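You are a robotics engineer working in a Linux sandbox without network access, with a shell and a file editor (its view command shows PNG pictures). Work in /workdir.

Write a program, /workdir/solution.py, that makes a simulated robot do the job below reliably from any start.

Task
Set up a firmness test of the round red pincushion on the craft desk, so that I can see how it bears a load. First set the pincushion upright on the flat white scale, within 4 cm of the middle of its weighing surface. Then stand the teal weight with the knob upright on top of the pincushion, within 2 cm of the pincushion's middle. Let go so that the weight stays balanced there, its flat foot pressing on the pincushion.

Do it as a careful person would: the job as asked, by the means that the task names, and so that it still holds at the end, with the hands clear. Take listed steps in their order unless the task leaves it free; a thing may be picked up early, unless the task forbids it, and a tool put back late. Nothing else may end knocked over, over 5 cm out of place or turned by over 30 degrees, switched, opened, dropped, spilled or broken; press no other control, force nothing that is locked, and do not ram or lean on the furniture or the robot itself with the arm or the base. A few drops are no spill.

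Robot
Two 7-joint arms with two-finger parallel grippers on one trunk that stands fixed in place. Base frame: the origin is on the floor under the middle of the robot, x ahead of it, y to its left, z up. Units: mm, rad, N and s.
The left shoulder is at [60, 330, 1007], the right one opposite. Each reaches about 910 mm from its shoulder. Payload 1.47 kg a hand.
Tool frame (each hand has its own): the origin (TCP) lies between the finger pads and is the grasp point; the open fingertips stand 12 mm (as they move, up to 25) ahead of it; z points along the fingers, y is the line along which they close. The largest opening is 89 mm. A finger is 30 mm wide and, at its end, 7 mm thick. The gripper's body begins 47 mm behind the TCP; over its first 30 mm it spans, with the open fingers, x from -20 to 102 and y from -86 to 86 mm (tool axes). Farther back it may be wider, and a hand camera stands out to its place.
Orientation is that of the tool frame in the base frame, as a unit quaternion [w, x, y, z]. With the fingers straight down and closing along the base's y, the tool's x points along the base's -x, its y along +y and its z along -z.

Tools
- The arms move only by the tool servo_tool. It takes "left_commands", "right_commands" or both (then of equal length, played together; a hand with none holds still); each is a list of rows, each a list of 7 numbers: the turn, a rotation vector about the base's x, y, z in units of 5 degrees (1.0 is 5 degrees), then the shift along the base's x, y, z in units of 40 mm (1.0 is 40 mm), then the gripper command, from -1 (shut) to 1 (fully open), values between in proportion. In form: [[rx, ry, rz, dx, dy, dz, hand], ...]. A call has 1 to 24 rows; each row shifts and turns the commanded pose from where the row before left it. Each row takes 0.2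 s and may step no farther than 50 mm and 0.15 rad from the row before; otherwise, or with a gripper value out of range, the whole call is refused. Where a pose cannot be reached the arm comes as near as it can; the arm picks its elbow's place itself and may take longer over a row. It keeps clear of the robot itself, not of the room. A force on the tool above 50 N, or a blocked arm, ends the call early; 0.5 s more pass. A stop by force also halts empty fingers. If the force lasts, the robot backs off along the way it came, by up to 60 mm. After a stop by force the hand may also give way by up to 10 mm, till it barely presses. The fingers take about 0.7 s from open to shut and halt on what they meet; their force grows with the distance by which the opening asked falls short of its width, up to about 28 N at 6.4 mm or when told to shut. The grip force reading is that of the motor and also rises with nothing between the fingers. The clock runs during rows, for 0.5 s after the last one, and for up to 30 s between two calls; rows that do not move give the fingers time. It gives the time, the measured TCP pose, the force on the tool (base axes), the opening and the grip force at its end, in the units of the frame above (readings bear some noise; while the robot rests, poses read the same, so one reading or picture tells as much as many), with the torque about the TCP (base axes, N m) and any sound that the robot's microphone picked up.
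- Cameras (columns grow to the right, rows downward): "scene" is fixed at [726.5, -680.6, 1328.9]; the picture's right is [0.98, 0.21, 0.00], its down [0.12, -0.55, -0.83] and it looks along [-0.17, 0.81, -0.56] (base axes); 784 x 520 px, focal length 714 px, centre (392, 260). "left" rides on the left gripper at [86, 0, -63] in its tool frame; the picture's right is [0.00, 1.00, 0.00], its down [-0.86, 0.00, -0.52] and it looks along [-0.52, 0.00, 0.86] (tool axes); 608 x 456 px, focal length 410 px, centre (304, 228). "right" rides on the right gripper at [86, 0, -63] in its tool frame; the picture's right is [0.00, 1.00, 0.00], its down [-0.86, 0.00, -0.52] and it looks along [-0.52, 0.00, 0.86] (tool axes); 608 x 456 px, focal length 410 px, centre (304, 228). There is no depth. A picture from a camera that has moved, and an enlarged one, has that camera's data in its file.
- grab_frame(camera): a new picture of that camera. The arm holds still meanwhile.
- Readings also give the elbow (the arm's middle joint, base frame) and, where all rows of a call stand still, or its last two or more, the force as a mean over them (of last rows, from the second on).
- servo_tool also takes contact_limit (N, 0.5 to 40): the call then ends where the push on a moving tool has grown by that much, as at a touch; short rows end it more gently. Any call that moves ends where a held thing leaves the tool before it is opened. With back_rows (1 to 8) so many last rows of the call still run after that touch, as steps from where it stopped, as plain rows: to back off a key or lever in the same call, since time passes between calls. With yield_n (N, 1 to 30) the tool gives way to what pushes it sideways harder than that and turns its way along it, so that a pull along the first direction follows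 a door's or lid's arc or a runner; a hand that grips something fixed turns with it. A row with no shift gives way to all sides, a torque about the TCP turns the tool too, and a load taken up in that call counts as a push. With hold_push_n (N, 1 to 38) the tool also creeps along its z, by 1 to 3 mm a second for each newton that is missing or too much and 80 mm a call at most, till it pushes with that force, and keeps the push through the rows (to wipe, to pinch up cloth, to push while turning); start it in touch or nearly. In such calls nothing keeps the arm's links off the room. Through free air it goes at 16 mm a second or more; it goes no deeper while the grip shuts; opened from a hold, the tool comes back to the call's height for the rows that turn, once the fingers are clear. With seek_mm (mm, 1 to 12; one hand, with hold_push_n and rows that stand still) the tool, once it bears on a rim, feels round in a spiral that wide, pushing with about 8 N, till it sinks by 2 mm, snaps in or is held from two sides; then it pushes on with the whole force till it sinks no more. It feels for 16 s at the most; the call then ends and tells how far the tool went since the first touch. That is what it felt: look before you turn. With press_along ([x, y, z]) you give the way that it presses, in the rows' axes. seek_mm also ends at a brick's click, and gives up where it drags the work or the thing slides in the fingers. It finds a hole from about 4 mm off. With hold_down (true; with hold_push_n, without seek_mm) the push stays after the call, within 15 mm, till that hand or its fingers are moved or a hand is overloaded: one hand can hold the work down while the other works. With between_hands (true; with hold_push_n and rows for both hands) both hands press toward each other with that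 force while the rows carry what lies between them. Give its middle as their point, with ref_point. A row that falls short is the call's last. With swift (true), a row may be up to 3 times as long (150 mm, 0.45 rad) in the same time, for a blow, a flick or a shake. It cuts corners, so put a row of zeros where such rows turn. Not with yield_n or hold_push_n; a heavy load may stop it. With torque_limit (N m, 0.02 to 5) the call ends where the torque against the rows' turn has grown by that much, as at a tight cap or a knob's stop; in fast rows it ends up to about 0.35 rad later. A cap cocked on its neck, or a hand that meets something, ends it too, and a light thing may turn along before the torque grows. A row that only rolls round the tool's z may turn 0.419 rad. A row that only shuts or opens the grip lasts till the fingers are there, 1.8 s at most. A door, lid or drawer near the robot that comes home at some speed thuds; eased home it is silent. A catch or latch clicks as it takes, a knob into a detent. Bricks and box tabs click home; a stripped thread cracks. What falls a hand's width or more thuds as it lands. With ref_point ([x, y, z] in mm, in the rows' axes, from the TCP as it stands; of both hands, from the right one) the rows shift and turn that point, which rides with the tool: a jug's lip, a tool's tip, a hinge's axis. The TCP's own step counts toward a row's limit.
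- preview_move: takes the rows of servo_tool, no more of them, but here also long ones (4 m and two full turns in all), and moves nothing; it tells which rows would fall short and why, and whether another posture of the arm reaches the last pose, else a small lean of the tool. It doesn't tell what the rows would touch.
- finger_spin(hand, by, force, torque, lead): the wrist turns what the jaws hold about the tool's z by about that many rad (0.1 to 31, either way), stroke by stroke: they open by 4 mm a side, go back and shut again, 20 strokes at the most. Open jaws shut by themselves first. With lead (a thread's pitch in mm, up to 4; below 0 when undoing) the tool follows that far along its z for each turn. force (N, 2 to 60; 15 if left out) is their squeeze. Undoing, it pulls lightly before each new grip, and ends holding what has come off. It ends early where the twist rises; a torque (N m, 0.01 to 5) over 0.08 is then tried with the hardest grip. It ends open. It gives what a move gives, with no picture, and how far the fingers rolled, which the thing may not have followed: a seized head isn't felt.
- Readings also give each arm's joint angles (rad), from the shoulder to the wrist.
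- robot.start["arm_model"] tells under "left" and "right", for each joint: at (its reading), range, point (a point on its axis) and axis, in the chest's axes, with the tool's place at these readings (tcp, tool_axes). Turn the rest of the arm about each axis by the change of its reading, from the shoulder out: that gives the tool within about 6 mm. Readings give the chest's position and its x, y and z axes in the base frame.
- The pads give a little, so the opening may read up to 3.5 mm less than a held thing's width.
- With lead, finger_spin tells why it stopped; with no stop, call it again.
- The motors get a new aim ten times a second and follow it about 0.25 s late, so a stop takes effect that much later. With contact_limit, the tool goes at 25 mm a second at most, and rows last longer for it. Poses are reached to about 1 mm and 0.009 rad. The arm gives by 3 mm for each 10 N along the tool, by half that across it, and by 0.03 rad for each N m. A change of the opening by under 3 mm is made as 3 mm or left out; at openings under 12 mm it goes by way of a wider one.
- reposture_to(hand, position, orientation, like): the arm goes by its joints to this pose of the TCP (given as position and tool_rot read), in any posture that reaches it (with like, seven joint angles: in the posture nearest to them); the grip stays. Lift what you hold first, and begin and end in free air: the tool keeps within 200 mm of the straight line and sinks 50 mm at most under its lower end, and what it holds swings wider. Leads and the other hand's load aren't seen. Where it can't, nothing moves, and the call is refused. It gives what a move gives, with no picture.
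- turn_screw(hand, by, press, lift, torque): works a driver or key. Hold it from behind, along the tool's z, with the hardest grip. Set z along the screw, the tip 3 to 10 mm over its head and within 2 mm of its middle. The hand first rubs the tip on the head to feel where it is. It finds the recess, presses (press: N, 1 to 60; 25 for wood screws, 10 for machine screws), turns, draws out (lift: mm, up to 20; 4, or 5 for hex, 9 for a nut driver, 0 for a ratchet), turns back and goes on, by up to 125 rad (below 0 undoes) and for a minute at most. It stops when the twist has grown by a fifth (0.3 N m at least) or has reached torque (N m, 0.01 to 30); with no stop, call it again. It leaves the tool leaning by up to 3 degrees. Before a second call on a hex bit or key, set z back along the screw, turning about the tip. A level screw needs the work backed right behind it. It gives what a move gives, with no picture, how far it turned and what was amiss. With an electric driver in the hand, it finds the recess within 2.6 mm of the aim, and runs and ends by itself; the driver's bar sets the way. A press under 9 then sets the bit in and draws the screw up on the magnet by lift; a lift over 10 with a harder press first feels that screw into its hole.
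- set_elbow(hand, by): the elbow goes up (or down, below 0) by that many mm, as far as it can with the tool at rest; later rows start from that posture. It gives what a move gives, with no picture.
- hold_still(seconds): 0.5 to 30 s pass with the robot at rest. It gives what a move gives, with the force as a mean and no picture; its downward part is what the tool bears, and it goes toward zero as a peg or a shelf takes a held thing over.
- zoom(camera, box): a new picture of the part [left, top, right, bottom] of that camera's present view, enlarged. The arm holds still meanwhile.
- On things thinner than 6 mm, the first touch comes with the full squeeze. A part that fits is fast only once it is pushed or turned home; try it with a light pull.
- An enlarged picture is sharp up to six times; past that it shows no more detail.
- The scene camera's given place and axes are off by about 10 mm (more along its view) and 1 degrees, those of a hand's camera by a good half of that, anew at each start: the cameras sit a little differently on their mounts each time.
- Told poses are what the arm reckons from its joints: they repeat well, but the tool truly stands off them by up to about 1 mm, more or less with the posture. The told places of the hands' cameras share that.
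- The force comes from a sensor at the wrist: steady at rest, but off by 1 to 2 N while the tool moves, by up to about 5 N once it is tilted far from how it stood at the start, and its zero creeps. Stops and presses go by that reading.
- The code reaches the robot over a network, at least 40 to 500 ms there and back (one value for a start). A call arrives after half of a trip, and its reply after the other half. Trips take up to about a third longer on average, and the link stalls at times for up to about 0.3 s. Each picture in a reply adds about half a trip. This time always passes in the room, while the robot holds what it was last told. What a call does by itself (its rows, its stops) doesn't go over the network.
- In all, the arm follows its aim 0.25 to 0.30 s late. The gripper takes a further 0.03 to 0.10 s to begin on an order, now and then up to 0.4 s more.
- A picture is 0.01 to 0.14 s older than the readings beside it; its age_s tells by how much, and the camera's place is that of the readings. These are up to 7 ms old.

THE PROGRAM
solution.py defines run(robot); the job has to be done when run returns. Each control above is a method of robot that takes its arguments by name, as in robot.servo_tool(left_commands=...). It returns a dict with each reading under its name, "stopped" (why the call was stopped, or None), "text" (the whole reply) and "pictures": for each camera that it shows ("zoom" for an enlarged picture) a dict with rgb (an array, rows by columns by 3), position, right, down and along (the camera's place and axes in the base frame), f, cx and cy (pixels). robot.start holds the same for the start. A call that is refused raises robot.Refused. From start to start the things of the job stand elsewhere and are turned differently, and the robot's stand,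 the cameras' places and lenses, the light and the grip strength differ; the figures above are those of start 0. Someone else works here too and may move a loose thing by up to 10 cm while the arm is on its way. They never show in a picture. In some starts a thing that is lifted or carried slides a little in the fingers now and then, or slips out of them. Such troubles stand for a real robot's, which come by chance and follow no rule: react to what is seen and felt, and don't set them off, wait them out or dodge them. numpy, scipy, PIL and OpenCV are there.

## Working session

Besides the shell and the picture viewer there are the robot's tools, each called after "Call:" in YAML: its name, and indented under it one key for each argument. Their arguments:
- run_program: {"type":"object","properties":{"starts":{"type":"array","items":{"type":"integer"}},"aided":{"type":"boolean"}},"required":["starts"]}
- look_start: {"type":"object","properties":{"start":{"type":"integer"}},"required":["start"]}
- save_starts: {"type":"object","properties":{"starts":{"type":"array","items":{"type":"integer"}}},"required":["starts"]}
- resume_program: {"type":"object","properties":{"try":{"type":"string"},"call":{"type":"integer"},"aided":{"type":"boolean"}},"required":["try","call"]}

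Start 0 reads:
time_s: 0.0
left_position: [447.3, 119.9, 1037.7]
left_tool_rot: [0.0, 0.0, 1.0, 0.0]
left_wrist_force: [0.0, 0.0, 0.0]
left_ft_torque: [0.0, 0.0, 0.0]
left_width: 88.9
left_grip_force: 0.2
left_joint angles: [0.717, -0.133, -0.206, 1.981, -0.028, 1.292, -2.621]
left_elbow: [76.0, 330.1, 1304.1]
right_position: [364.2, -144.1, 1084.8]
right_tool_rot: [0.0, 0.0, 1.0, 0.0]
right_wrist_force: [0.0, 0.0, 0.0]
right_ft_torque: [0.0, 0.0, 0.0]
right_width: 88.9
right_grip_force: 0.0
right_joint angles: [1.037, -0.45, -0.377, 2.101, -0.162, 1.463, -2.431]
right_elbow: [33.9, -411.9, 1291.9]
chest position: [-0.0, 0.0, 1007.0]
chest axes: [[1.0, 0.0, 0.0], [0.0, 1.0, 0.0], [0.0, 0.0, 1.0]]
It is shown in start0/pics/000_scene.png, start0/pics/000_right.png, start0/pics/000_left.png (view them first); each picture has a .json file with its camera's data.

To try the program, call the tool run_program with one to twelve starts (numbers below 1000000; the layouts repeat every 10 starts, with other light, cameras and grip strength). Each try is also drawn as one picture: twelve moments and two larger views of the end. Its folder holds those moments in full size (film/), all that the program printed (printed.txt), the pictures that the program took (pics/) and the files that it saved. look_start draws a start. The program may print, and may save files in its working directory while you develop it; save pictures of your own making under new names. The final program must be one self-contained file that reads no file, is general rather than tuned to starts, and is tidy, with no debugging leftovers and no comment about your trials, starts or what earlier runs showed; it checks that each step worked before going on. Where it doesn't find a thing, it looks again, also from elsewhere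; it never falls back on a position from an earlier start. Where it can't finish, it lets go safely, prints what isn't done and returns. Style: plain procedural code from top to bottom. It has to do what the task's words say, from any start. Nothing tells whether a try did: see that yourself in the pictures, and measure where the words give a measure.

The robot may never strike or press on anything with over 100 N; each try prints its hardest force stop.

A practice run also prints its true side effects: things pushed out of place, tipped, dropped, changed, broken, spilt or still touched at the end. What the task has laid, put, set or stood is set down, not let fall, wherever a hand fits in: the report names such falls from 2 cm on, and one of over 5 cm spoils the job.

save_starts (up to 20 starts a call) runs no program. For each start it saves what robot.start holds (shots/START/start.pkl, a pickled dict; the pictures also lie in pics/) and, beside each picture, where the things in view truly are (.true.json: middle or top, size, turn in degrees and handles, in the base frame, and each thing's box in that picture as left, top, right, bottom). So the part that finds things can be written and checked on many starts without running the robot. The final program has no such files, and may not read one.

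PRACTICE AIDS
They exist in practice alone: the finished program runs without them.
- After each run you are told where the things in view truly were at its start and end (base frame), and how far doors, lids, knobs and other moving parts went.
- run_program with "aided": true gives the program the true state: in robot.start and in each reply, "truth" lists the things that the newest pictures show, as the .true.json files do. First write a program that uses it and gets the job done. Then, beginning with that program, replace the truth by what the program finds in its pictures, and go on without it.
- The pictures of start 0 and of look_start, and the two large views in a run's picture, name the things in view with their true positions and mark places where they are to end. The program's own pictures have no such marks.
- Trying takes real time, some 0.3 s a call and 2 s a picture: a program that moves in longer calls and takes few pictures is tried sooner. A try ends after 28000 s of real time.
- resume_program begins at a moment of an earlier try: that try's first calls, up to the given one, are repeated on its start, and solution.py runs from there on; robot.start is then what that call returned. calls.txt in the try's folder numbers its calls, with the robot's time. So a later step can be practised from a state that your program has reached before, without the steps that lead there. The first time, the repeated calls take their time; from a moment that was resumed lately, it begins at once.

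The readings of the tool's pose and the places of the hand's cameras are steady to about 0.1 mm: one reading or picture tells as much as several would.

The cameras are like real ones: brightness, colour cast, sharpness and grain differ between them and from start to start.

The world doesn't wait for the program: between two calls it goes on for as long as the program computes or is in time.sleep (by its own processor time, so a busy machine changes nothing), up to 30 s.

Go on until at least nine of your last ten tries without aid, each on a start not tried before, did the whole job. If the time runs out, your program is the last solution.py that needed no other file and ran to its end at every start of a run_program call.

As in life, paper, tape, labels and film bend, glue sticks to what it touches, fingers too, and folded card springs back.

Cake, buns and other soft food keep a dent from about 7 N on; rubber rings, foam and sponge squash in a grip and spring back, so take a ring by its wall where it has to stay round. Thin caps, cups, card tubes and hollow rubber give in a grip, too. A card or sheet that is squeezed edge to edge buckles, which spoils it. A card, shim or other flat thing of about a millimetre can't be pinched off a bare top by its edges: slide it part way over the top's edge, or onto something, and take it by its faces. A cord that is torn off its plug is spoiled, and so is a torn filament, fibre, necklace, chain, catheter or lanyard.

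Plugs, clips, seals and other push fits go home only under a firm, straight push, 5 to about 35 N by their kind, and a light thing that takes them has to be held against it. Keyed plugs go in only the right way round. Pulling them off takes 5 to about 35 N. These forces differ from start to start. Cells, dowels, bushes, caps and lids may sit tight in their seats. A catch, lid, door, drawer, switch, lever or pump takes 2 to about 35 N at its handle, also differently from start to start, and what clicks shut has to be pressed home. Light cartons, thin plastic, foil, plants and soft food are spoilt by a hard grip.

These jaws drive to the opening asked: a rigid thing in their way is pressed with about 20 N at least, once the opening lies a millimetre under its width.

```bash
cd /workdir; ls -laR . | head -50; cat start0/pics/*.json
```

```text
.:
total 16
drwxr-xr-x  4 agent agent 4096 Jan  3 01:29 .
drwxr-xr-x 22 root  root  4096 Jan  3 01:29 ..
drwxr-xr-x  2 agent agent 4096 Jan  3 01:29 pics
drwxr-xr-x  3 agent agent 4096 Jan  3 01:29 start0

./pics:
total 8
drwxr-xr-x 2 agent agent 4096 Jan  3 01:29 .
drwxr-xr-x 4 agent agent 4096 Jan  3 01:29 ..

./start0:
total 12
drwxr-xr-x 3 agent agent 4096 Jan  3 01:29 .
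drwxr-xr-x 4 agent agent 4096 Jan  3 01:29 ..
drwxr-xr-x 2 agent agent 4096 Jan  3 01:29 pics

./start0/pics:
total 1360
drwxr-xr-x 2 agent agent   4096 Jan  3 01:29 .
drwxr-xr-x 3 agent agent   4096 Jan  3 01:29 ..
-rw-r--r-- 1 agent agent    195 Jan  1  1970 000_left.json
-rw-r--r-- 1 agent agent 332185 Jan  1  1970 000_left.png
-rw-r--r-- 1 agent agent    196 Jan  1  1970 000_right.json
-rw-r--r-- 1 agent agent 394460 Jan  1  1970 000_right.png
-rw-r--r-- 1 agent agent    196 Jan  1  1970 000_scene.json
-rw-r--r-- 1 agent agent 638307 Jan  1  1970 000_scene.png
{"position": [360.4, 119.4, 1099.9], "right": [-0.0005, 1.0, -0.0016], "down": [0.8552, 0.0012, 0.5182], "along": [0.5182, -0.0012, -0.8552], "f": 410.2, "cx": 304.0, "cy": 228.0, "age_s": 0.129}{"position": [278.0, -143.6, 1147.6], "right": [0.0004, 1.0, -0.0002], "down": [0.8551, -0.0002, 0.5183], "along": [0.5183, -0.0003, -0.8551], "f": 410.2, "cx": 304.0, "cy": 228.0, "age_s": 0.105}{"position": [726.5, -680.6, 1328.9], "right": [0.9779, 0.2092, 0.0], "down": [0.1173, -0.5484, -0.8279], "along": [-0.1732, 0.8096, -0.5608], "f": 714.3, "cx": 392.0, "cy": 260.0, "age_s": 0.124}
```

View /workdir/start0/pics/000_scene.png

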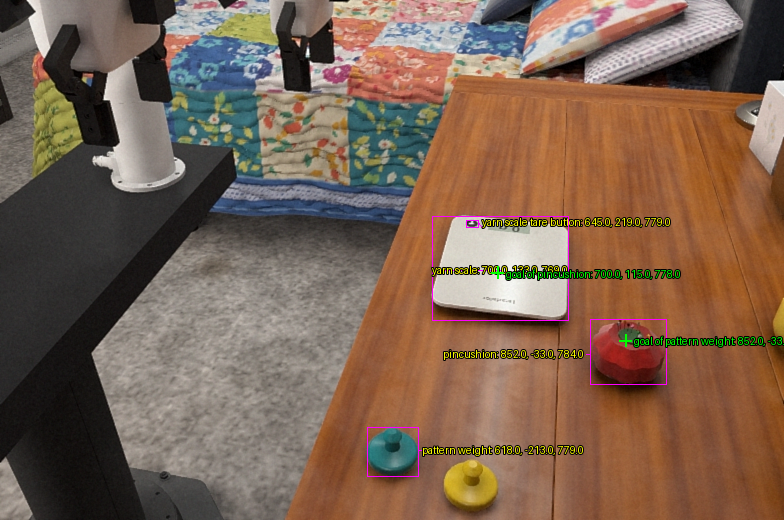

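View /workdir/start0/pics/000_right.png

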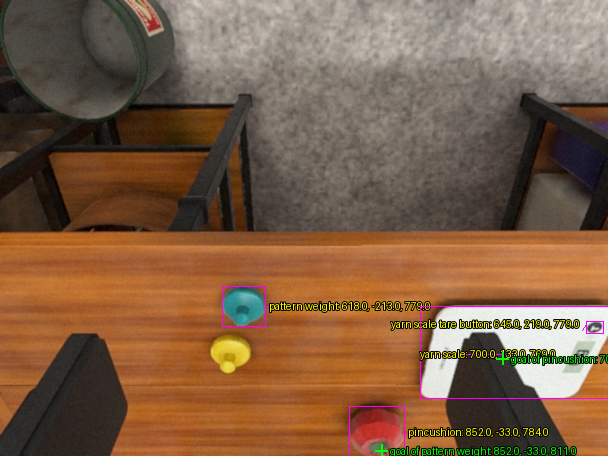

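View /workdir/start0/pics/000_left.png

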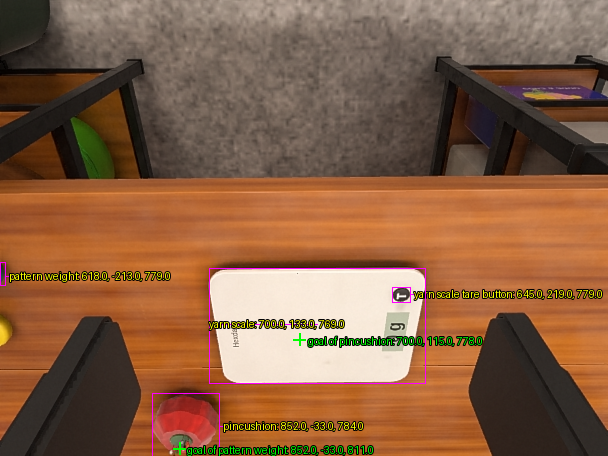

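Call:
save_starts:
  starts: [0,1,2,3,4,5,6,7,8,9,10,11,12,13,14,15,16,17,18,19]

```text
shots/0: start.pkl, pics/000_scene.true.json, pics/000_right.true.json, pics/000_left.true.json
shots/1: start.pkl, pics/000_scene.true.json, pics/000_right.true.json, pics/000_left.true.json
shots/2: start.pkl, pics/000_scene.true.json, pics/000_right.true.json, pics/000_left.true.json
shots/3: start.pkl, pics/000_scene.true.json, pics/000_right.true.json, pics/000_left.true.json
shots/4: start.pkl, pics/000_scene.true.json, pics/000_right.true.json, pics/000_left.true.json
shots/5: start.pkl, pics/000_scene.true.json, pics/000_right.true.json, pics/000_left.true.json
shots/6: start.pkl, pics/000_scene.true.json, pics/000_right.true.json, pics/000_left.true.json
shots/7: start.pkl, pics/000_scene.true.json, pics/000_right.true.json, pics/000_left.true.json
shots/8: start.pkl, pics/000_scene.true.json, pics/000_right.true.json, pics/000_left.true.json
shots/9: start.pkl, pics/000_scene.true.json, pics/000_right.true.json, pics/000_left.true.json
shots/10: start.pkl, pics/000_scene.true.json, pics/000_right.true.json, pics/000_left.true.json
shots/11: start.pkl, pics/000_scene.true.json, pics/000_right.true.json, pics/000_left.true.json
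shots/12: start.pkl, pics/000_scene.true.json, pics/000_right.true.json, pics/000_left.true.json
shots/13: start.pkl, pics/000_scene.true.json, pics/000_right.true.json, pics/000_left.true.json
shots/14: start.pkl, pics/000_scene.true.json, pics/000_right.true.json, pics/000_left.true.json
shots/15: start.pkl, pics/000_scene.true.json, pics/000_right.true.json, pics/000_left.true.json
shots/16: start.pkl, pics/000_scene.true.json, pics/000_right.true.json, pics/000_left.true.json
shots/17: start.pkl, pics/000_scene.true.json, pics/000_right.true.json, pics/000_left.true.json
shots/18: start.pkl, pics/000_scene.true.json, pics/000_right.true.json, pics/000_left.true.json
shots/19: start.pkl, pics/000_scene.true.json, pics/000_right.true.json, pics/000_left.true.json
```

```bash
cd /workdir; ls shots/0 shots/0/pics; cat shots/0/pics/000_scene.true.json; echo; python3 -c "
import pickle
s=pickle.load(open('shots/0/start.pkl','rb'))
for k,v in s.items():
    if k!='pictures': print(k,repr(v))
for k,v in s['pictures'].items(): print(k,{a:(b if a!='rgb' else b.shape) for a,b in v.items()})
"; nproc; free -g; python3 -c "import cv2,scipy,numpy,sys;print(cv2.__version__,scipy.__version__,numpy.__version__,sys.version)"
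```

```text
shots/0:
pics
start.pkl

shots/0/pics:
000_left.json
000_left.png
000_left.true.json
000_right.json
000_right.png
000_right.true.json
000_scene.json
000_scene.png
000_scene.true.json
{"time_s": 0.0, "things": [{"name": "pincushion", "centre": [852.0, -33.0, 784.0], "size": [72.0, 72.0, 48.0], "yaw": -71.0, "tilt": 0, "foot_top_z": [760.0, 808.0], "box": [590, 319, 666, 384]}, {"name": "yarn scale pan", "top": [700.0, 115.0, 778.0], "size": [146.0, 140.0], "yaw": -180.0}, {"name": "pattern weight", "centre": [618.0, -213.0, 779.0], "size": [52.0, 52.0, 38.0], "yaw": 168.0, "tilt": 0, "foot_top_z": [760.0, 798.0], "box": [367, 427, 418, 476]}, {"name": "yarn scale tare button", "centre": [645.0, 219.0, 779.0], "handles": [[645.0, 219.0, 781.0]], "moves": "slides", "axis": [0.0, 0.0, -1.0], "now": -0.0, "shut_open": [0.0, 2.0], "box": [466, 220, 478, 227]}, {"name": "yarn scale", "centre": [700.0, 133.0, 769.0], "size": [170.0, 220.0, 18.0], "yaw": -180.0, "tilt": 0, "foot_top_z": [760.0, 778.0], "box": [432, 216, 568, 320]}]}
stopped None
text 'time_s: 0.0\nleft_position: [447.3, 119.9, 1037.7]\nleft_tool_rot: [0.0, 0.0, 1.0, 0.0]\nleft_wrist_force: [0.0, 0.0, 0.0]\nleft_ft_torque: [0.0, 0.0, 0.0]\nleft_width: 88.9\nleft_grip_force: 0.2\nleft_joint angles: [0.717, -0.133, -0.206, 1.981, -0.028, 1.292, -2.621]\nleft_elbow: [76.0, 330.1, 1304.1]\nright_position: [364.2, -144.1, 1084.8]\nright_tool_rot: [0.0, 0.0, 1.0, 0.0]\nright_wrist_force: [0.0, 0.0, 0.0]\nright_ft_torque: [0.0, 0.0, 0.0]\nright_width: 88.9\nright_grip_force: 0.0\nright_joint angles: [1.037, -0.45, -0.377, 2.101, -0.162, 1.463, -2.431]\nright_elbow: [33.9, -411.9, 1291.9]\nchest position: [-0.0, 0.0, 1007.0]\nchest axes: [[1.0, 0.0, 0.0], [0.0, 1.0, 0.0], [0.0, 0.0, 1.0]]'
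time_s 0.0
left_position [447.3, 119.9, 1037.7]
left_tool_rot [0.0, 0.0, 1.0, 0.0]
left_wrist_force [0.0, 0.0, 0.0]
left_ft_torque [0.0, 0.0, 0.0]
left_width 88.9
left_grip_force 0.2
left_joint angles [0.717, -0.133, -0.206, 1.981, -0.028, 1.292, -2.621]
left_elbow [76.0, 330.1, 1304.1]
right_position [364.2, -144.1, 1084.8]
right_tool_rot [0.0, 0.0, 1.0, 0.0]
right_wrist_force [0.0, 0.0, 0.0]
right_ft_torque [0.0, 0.0, 0.0]
right_width 88.9
right_grip_force 0.0
right_joint angles [1.037, -0.45, -0.377, 2.101, -0.162, 1.463, -2.431]
right_elbow [33.9, -411.9, 1291.9]
chest position [-0.0, 0.0, 1007.0]
chest axes [[1.0, 0.0, 0.0], [0.0, 1.0, 0.0], [0.0, 0.0, 1.0]]
arm_model {'left': {'at': [0.71663, -0.13334, -0.20577, 1.98025, -0.02775, 1.29154, -2.62061], 'range': [[-3.05433, 3.05433], [-2.02458, 2.05949], [-3.05433, 3.05433], [-0.05236, 3.15905], [-3.05433, 3.05433], [-1.65806, 3.10669], [-3.05433, 3.05433]], 'point': [[60.0, 330.0, 0.0], [60.0, 330.0, 0.0], [30.6, 355.6, 290.4], [76.1, 330.2, 297.2], [381.3, 157.8, 277.5], [381.3, 157.8, 277.5], [447.3, 119.9, 180.5]], 'axis': [[0.0, 0.0, -1.0], [0.6569, 0.754, 0.0], [0.1003, -0.0874, -0.9911], [0.4904, 0.8711, -0.0272], [-0.8341, 0.4782, 0.2751], [0.4972, 0.8676, -0.0006], [-0.0003, 0.0008, 1.0]], 'slides': [False, False, False, False, False, False, False], 'tcp': [447.3, 119.8, 30.7], 'tool_axes': [[-1.0, -0.0006, -0.0002], [-0.0006, 1.0, -0.0008], [0.0003, -0.0008, -1.0]]}, 'right': {'at': [1.03603, -0.44942, -0.37734, 2.1012, -0.16179, 1.46328, -2.43089], 'range': [[-3.05433, 3.05433], [-2.02458, 2.05949], [-3.05433, 3.05433], [-0.05236, 3.15905], [-3.05433, 3.05433], [-1.65806, 3.10669], [-3.05433, 3.05433]], 'point': [[60.0, -330.0, 0.0], [60.0, -330.0, 0.0], [-4.9, -439.5, 263.9], [34.2, -411.6, 285.1], [306.6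, -193.6, 324.5], [306.6, -193.6, 324.5], [364.2, -144.0, 227.5]], 'axis': [[0.0, 0.0, 1.0], [-0.8604, 0.5096, 0.0], [-0.2214, -0.3738, 0.9007], [-0.6307, 0.7593, 0.1601], [0.7536, 0.6486, -0.1071], [-0.6523, 0.758, 0.0], [0.0002, 0.0001, -1.0]], 'slides': [False, False, False, False, False, False, False], 'tcp': [364.3, -144.0, 77.7], 'tool_axes': [[-1.0, 0.0002, -0.0002], [0.0002, 1.0, 0.0001], [0.0002, 0.0001, -1.0]]}}
scene {'position': array([ 726.5, -680.6, 1328.9]), 'right': array([0.9779, 0.2092, 0.    ]), 'down': array([ 0.1173, -0.5484, -0.8279]), 'along': array([-0.1732,  0.8096, -0.5608]), 'f': 714.3, 'cx': 392.0, 'cy': 260.0, 'age_s': 0.124, 'rgb': (520, 784, 3)}
right {'position': array([ 278. , -143.6, 1147.6]), 'right': array([ 4.e-04,  1.e+00, -2.e-04]), 'down': array([ 8.551e-01, -2.000e-04,  5.183e-01]), 'along': array([ 5.183e-01, -3.000e-04, -8.551e-01]), 'f': 410.2, 'cx': 304.0, 'cy': 228.0, 'age_s': 0.105, 'rgb': (456, 608, 3)}
left {'position': array([ 360.4,  119.4, 1099.9]), 'right': array([-5.0e-04,  1.0e+00, -1.6e-03]), 'down': array([0.8552, 0.0012, 0.5182]), 'along': array([ 0.5182, -0.0012, -0.8552]), 'f': 410.2, 'cx': 304.0, 'cy': 228.0, 'age_s': 0.129, 'rgb': (456, 608, 3)}
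2
               total        used        free      shared  buff/cache   available
Mem:               3           0           3           0           0           3
Swap:              0           0           0
4.12.0 1.16.1 2.3.5 3.13.15 (main, Aug  5 2026, 12:25:43) [GCC 15.3.0]
```

```bash
cd /workdir; mkdir -p my; python3 -c "
import pickle,json,numpy as np,cv2
from PIL import Image
for b in range(0,20,10):
  for cam in ['scene','left','right']:
    ims=[]
    for i in range(b,b+10):
        s=pickle.load(open(f'shots/{i}/start.pkl','rb'))
        im=s['pictures'][cam]['rgb'].copy()
        im=cv2.resize(im,(int(im.shape[1]*0.75),int(im.shape[0]*.75)),interpolation=cv2.INTER_AREA)
        cv2.putText(im,str(i),(5,25),0,1,(255,255,0),2)
        ims.append(im)
    ims+= [ims[0]*0]*2
    Image.fromarray(np.vstack([np.hstack(ims[r*3:r*3+3]) for r in range(4)])).save(f'my/m_{cam}_{b}.png')
for i in range(20):
    s=pickle.load(open(f'shots/{i}/start.pkl','rb'))
    print(i,s['left_position'],s['right_position'],s['chest position'],s['pictures']['scene']['position'],s['pictures']['scene']['f'])
    seen={}
    for cam in ['scene','left','right']:
        t=json.load(open(f'shots/{i}/pics/000_{cam}.true.json'))
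        if i<1: print(t)
"
```

```text
0 [447.3, 119.9, 1037.7] [364.2, -144.1, 1084.8] [-0.0, 0.0, 1007.0] [ 726.5 -680.6 1328.9] 714.3
{'time_s': 0.0, 'things': [{'name': 'pincushion', 'centre': [852.0, -33.0, 784.0], 'size': [72.0, 72.0, 48.0], 'yaw': -71.0, 'tilt': 0, 'foot_top_z': [760.0, 808.0], 'box': [590, 319, 666, 384]}, {'name': 'yarn scale pan', 'top': [700.0, 115.0, 778.0], 'size': [146.0, 140.0], 'yaw': -180.0}, {'name': 'pattern weight', 'centre': [618.0, -213.0, 779.0], 'size': [52.0, 52.0, 38.0], 'yaw': 168.0, 'tilt': 0, 'foot_top_z': [760.0, 798.0], 'box': [367, 427, 418, 476]}, {'name': 'yarn scale tare button', 'centre': [645.0, 219.0, 779.0], 'handles': [[645.0, 219.0, 781.0]], 'moves': 'slides', 'axis': [0.0, 0.0, -1.0], 'now': -0.0, 'shut_open': [0.0, 2.0], 'box': [466, 220, 478, 227]}, {'name': 'yarn scale', 'centre': [700.0, 133.0, 769.0], 'size': [170.0, 220.0, 18.0], 'yaw': -180.0, 'tilt': 0, 'foot_top_z': [760.0, 778.0], 'box': [432, 216, 568, 320]}]}
{'time_s': 0.0, 'things': [{'name': 'pincushion', 'centre': [852.0, -33.0, 784.0], 'size': [72.0, 72.0, 48.0], 'yaw': -71.0, 'tilt': 0, 'foot_top_z': [760.0, 808.0], 'box': [152, 393, 219, 456]}, {'name': 'yarn scale pan', 'top': [700.0, 115.0, 778.0], 'size': [146.0, 140.0], 'yaw': -180.0}, {'name': 'pattern weight', 'centre': [618.0, -213.0, 779.0], 'size': [52.0, 52.0, 38.0], 'yaw': 168.0, 'tilt': 0, 'foot_top_z': [760.0, 798.0], 'box': [0, 262, 5, 285]}, {'name': 'yarn scale tare button', 'centre': [645.0, 219.0, 779.0], 'handles': [[645.0, 219.0, 781.0]], 'moves': 'slides', 'axis': [0.0, 0.0, -1.0], 'now': -0.0, 'shut_open': [0.0, 2.0], 'box': [392, 287, 410, 302]}, {'name': 'yarn scale', 'centre': [700.0, 133.0, 769.0], 'size': [170.0, 220.0, 18.0], 'yaw': -180.0, 'tilt': 0, 'foot_top_z':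 [760.0, 778.0], 'box': [209, 268, 425, 383]}]}
{'time_s': 0.0, 'things': [{'name': 'pincushion', 'centre': [852.0, -33.0, 784.0], 'size': [72.0, 72.0, 48.0], 'yaw': -71.0, 'tilt': 0, 'foot_top_z': [760.0, 808.0], 'box': [349, 406, 404, 456]}, {'name': 'yarn scale pan', 'top': [700.0, 115.0, 778.0], 'size': [146.0, 140.0], 'yaw': -180.0}, {'name': 'pattern weight', 'centre': [618.0, -213.0, 779.0], 'size': [52.0, 52.0, 38.0], 'yaw': 168.0, 'tilt': 0, 'foot_top_z': [760.0, 798.0], 'box': [222, 286, 265, 326]}, {'name': 'yarn scale tare button', 'centre': [645.0, 219.0, 779.0], 'handles': [[645.0, 219.0, 781.0]], 'moves': 'slides', 'axis': [0.0, 0.0, -1.0], 'now': -0.0, 'shut_open': [0.0, 2.0], 'box': [586, 321, 603, 333]}, {'name': 'yarn scale', 'centre': [700.0, 133.0, 769.0], 'size': [170.0, 220.0, 18.0], 'yaw': -180.0, 'tilt': 0, 'foot_top_z': [760.0, 778.0], 'box': [420, 306, 608, 398]}]}
1 [431.6, 303.3, 1021.9] [446.2, -123.4, 1039.7] [0.0, -0.0, 1007.0] [1147.1   37.4 1516.6] 582.6
2 [465.4, 171.7, 1003.3] [354.1, -166.7, 1093.7] [0.0, -0.1, 1007.0] [1121.3 -350.5 1454.3] 598.3
3 [435.9, 156.5, 1000.4] [569.7, -345.7, 1009.2] [0.2, 0.0, 1006.9] [1112.3 -457.  1430. ] 714.3
4 [438.7, 467.4, 1071.4] [462.6, 13.5, 997.6] [0.0, -0.1, 1007.0] [-178.4  609.8 1404. ] 705.9
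5 [367.0, 136.8, 1079.9] [397.3, -237.3, 1093.1] [-0.3, 0.1, 1007.0] [ 826.5  405.1 1588.7] 498.1
6 [492.7, 205.6, 997.9] [406.3, -221.7, 1094.1] [-0.1, 0.1, 1006.8] [1073.3 -649.5 1356.4] 714.3
7 [437.4, 151.4, 1052.8] [568.0, -305.0, 995.3] [0.0, 0.1, 1006.9] [ 812.8  338.5 1552. ] 596.2
8 [424.7, 183.7, 1040.1] [373.4, -117.0, 1073.8] [-0.0, -0.1, 1007.0] [1074.9 -415.4 1324.9] 714.3
9 [447.9, 115.5, 985.2] [394.9, -241.2, 1083.5] [-0.1, 0.1, 1007.0] [ 692.4  388.7 1538.6] 546.6
10 [446.7, 119.1, 1047.1] [429.5, -172.6, 1019.6] [0.0, 0.1, 1007.0] [1088.5 -479.2 1361.2] 714.3
11 [397.1, 238.0, 1093.7] [439.7, -145.2, 1049.2] [-0.0, 0.1, 1006.9] [ 982.8  703.5 1323.1] 604.8
12 [423.2, 186.9, 1022.0] [422.4, -188.9, 1018.6] [0.1, 0.0, 1006.9] [ 700.9 -580.9 1423.1] 714.3
13 [369.2, 130.9, 1089.6] [386.1, -255.3, 1054.5] [-0.0, 0.1, 1006.9] [1111.8 -455.9 1416.3] 650.0
14 [429.8, 475.7, 1059.8] [385.0, 71.3, 1066.1] [0.2, 0.0, 1007.0] [   1.8  684.1 1597.8] 714.3
15 [438.9, 145.3, 1020.0] [393.8, -242.4, 1089.3] [0.2, 0.1, 1007.2] [ 679.7 -571.4 1592.6] 695.8
16 [497.7, 104.3, 1028.3] [399.6, -234.1, 1046.1] [0.0, -0.1, 1007.0] [1135.5  482.7 1340.2] 570.3
17 [450.1, 107.7, 1032.8] [577.4, -300.8, 1018.8] [-0.0, -0.0, 1007.1] [1164.5  274.3 1349.2] 623.3
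18 [538.9, 344.6, 989.8] [372.5, -120.7, 1088.0] [-0.2, 0.2, 1006.8] [ 958. -501. 1333.] 714.3
19 [455.9, 79.7, 1049.5] [505.2, -258.3, 1000.4] [-0.0, -0.1, 1007.0] [1060.2  205.2 1543.2] 639.9
```

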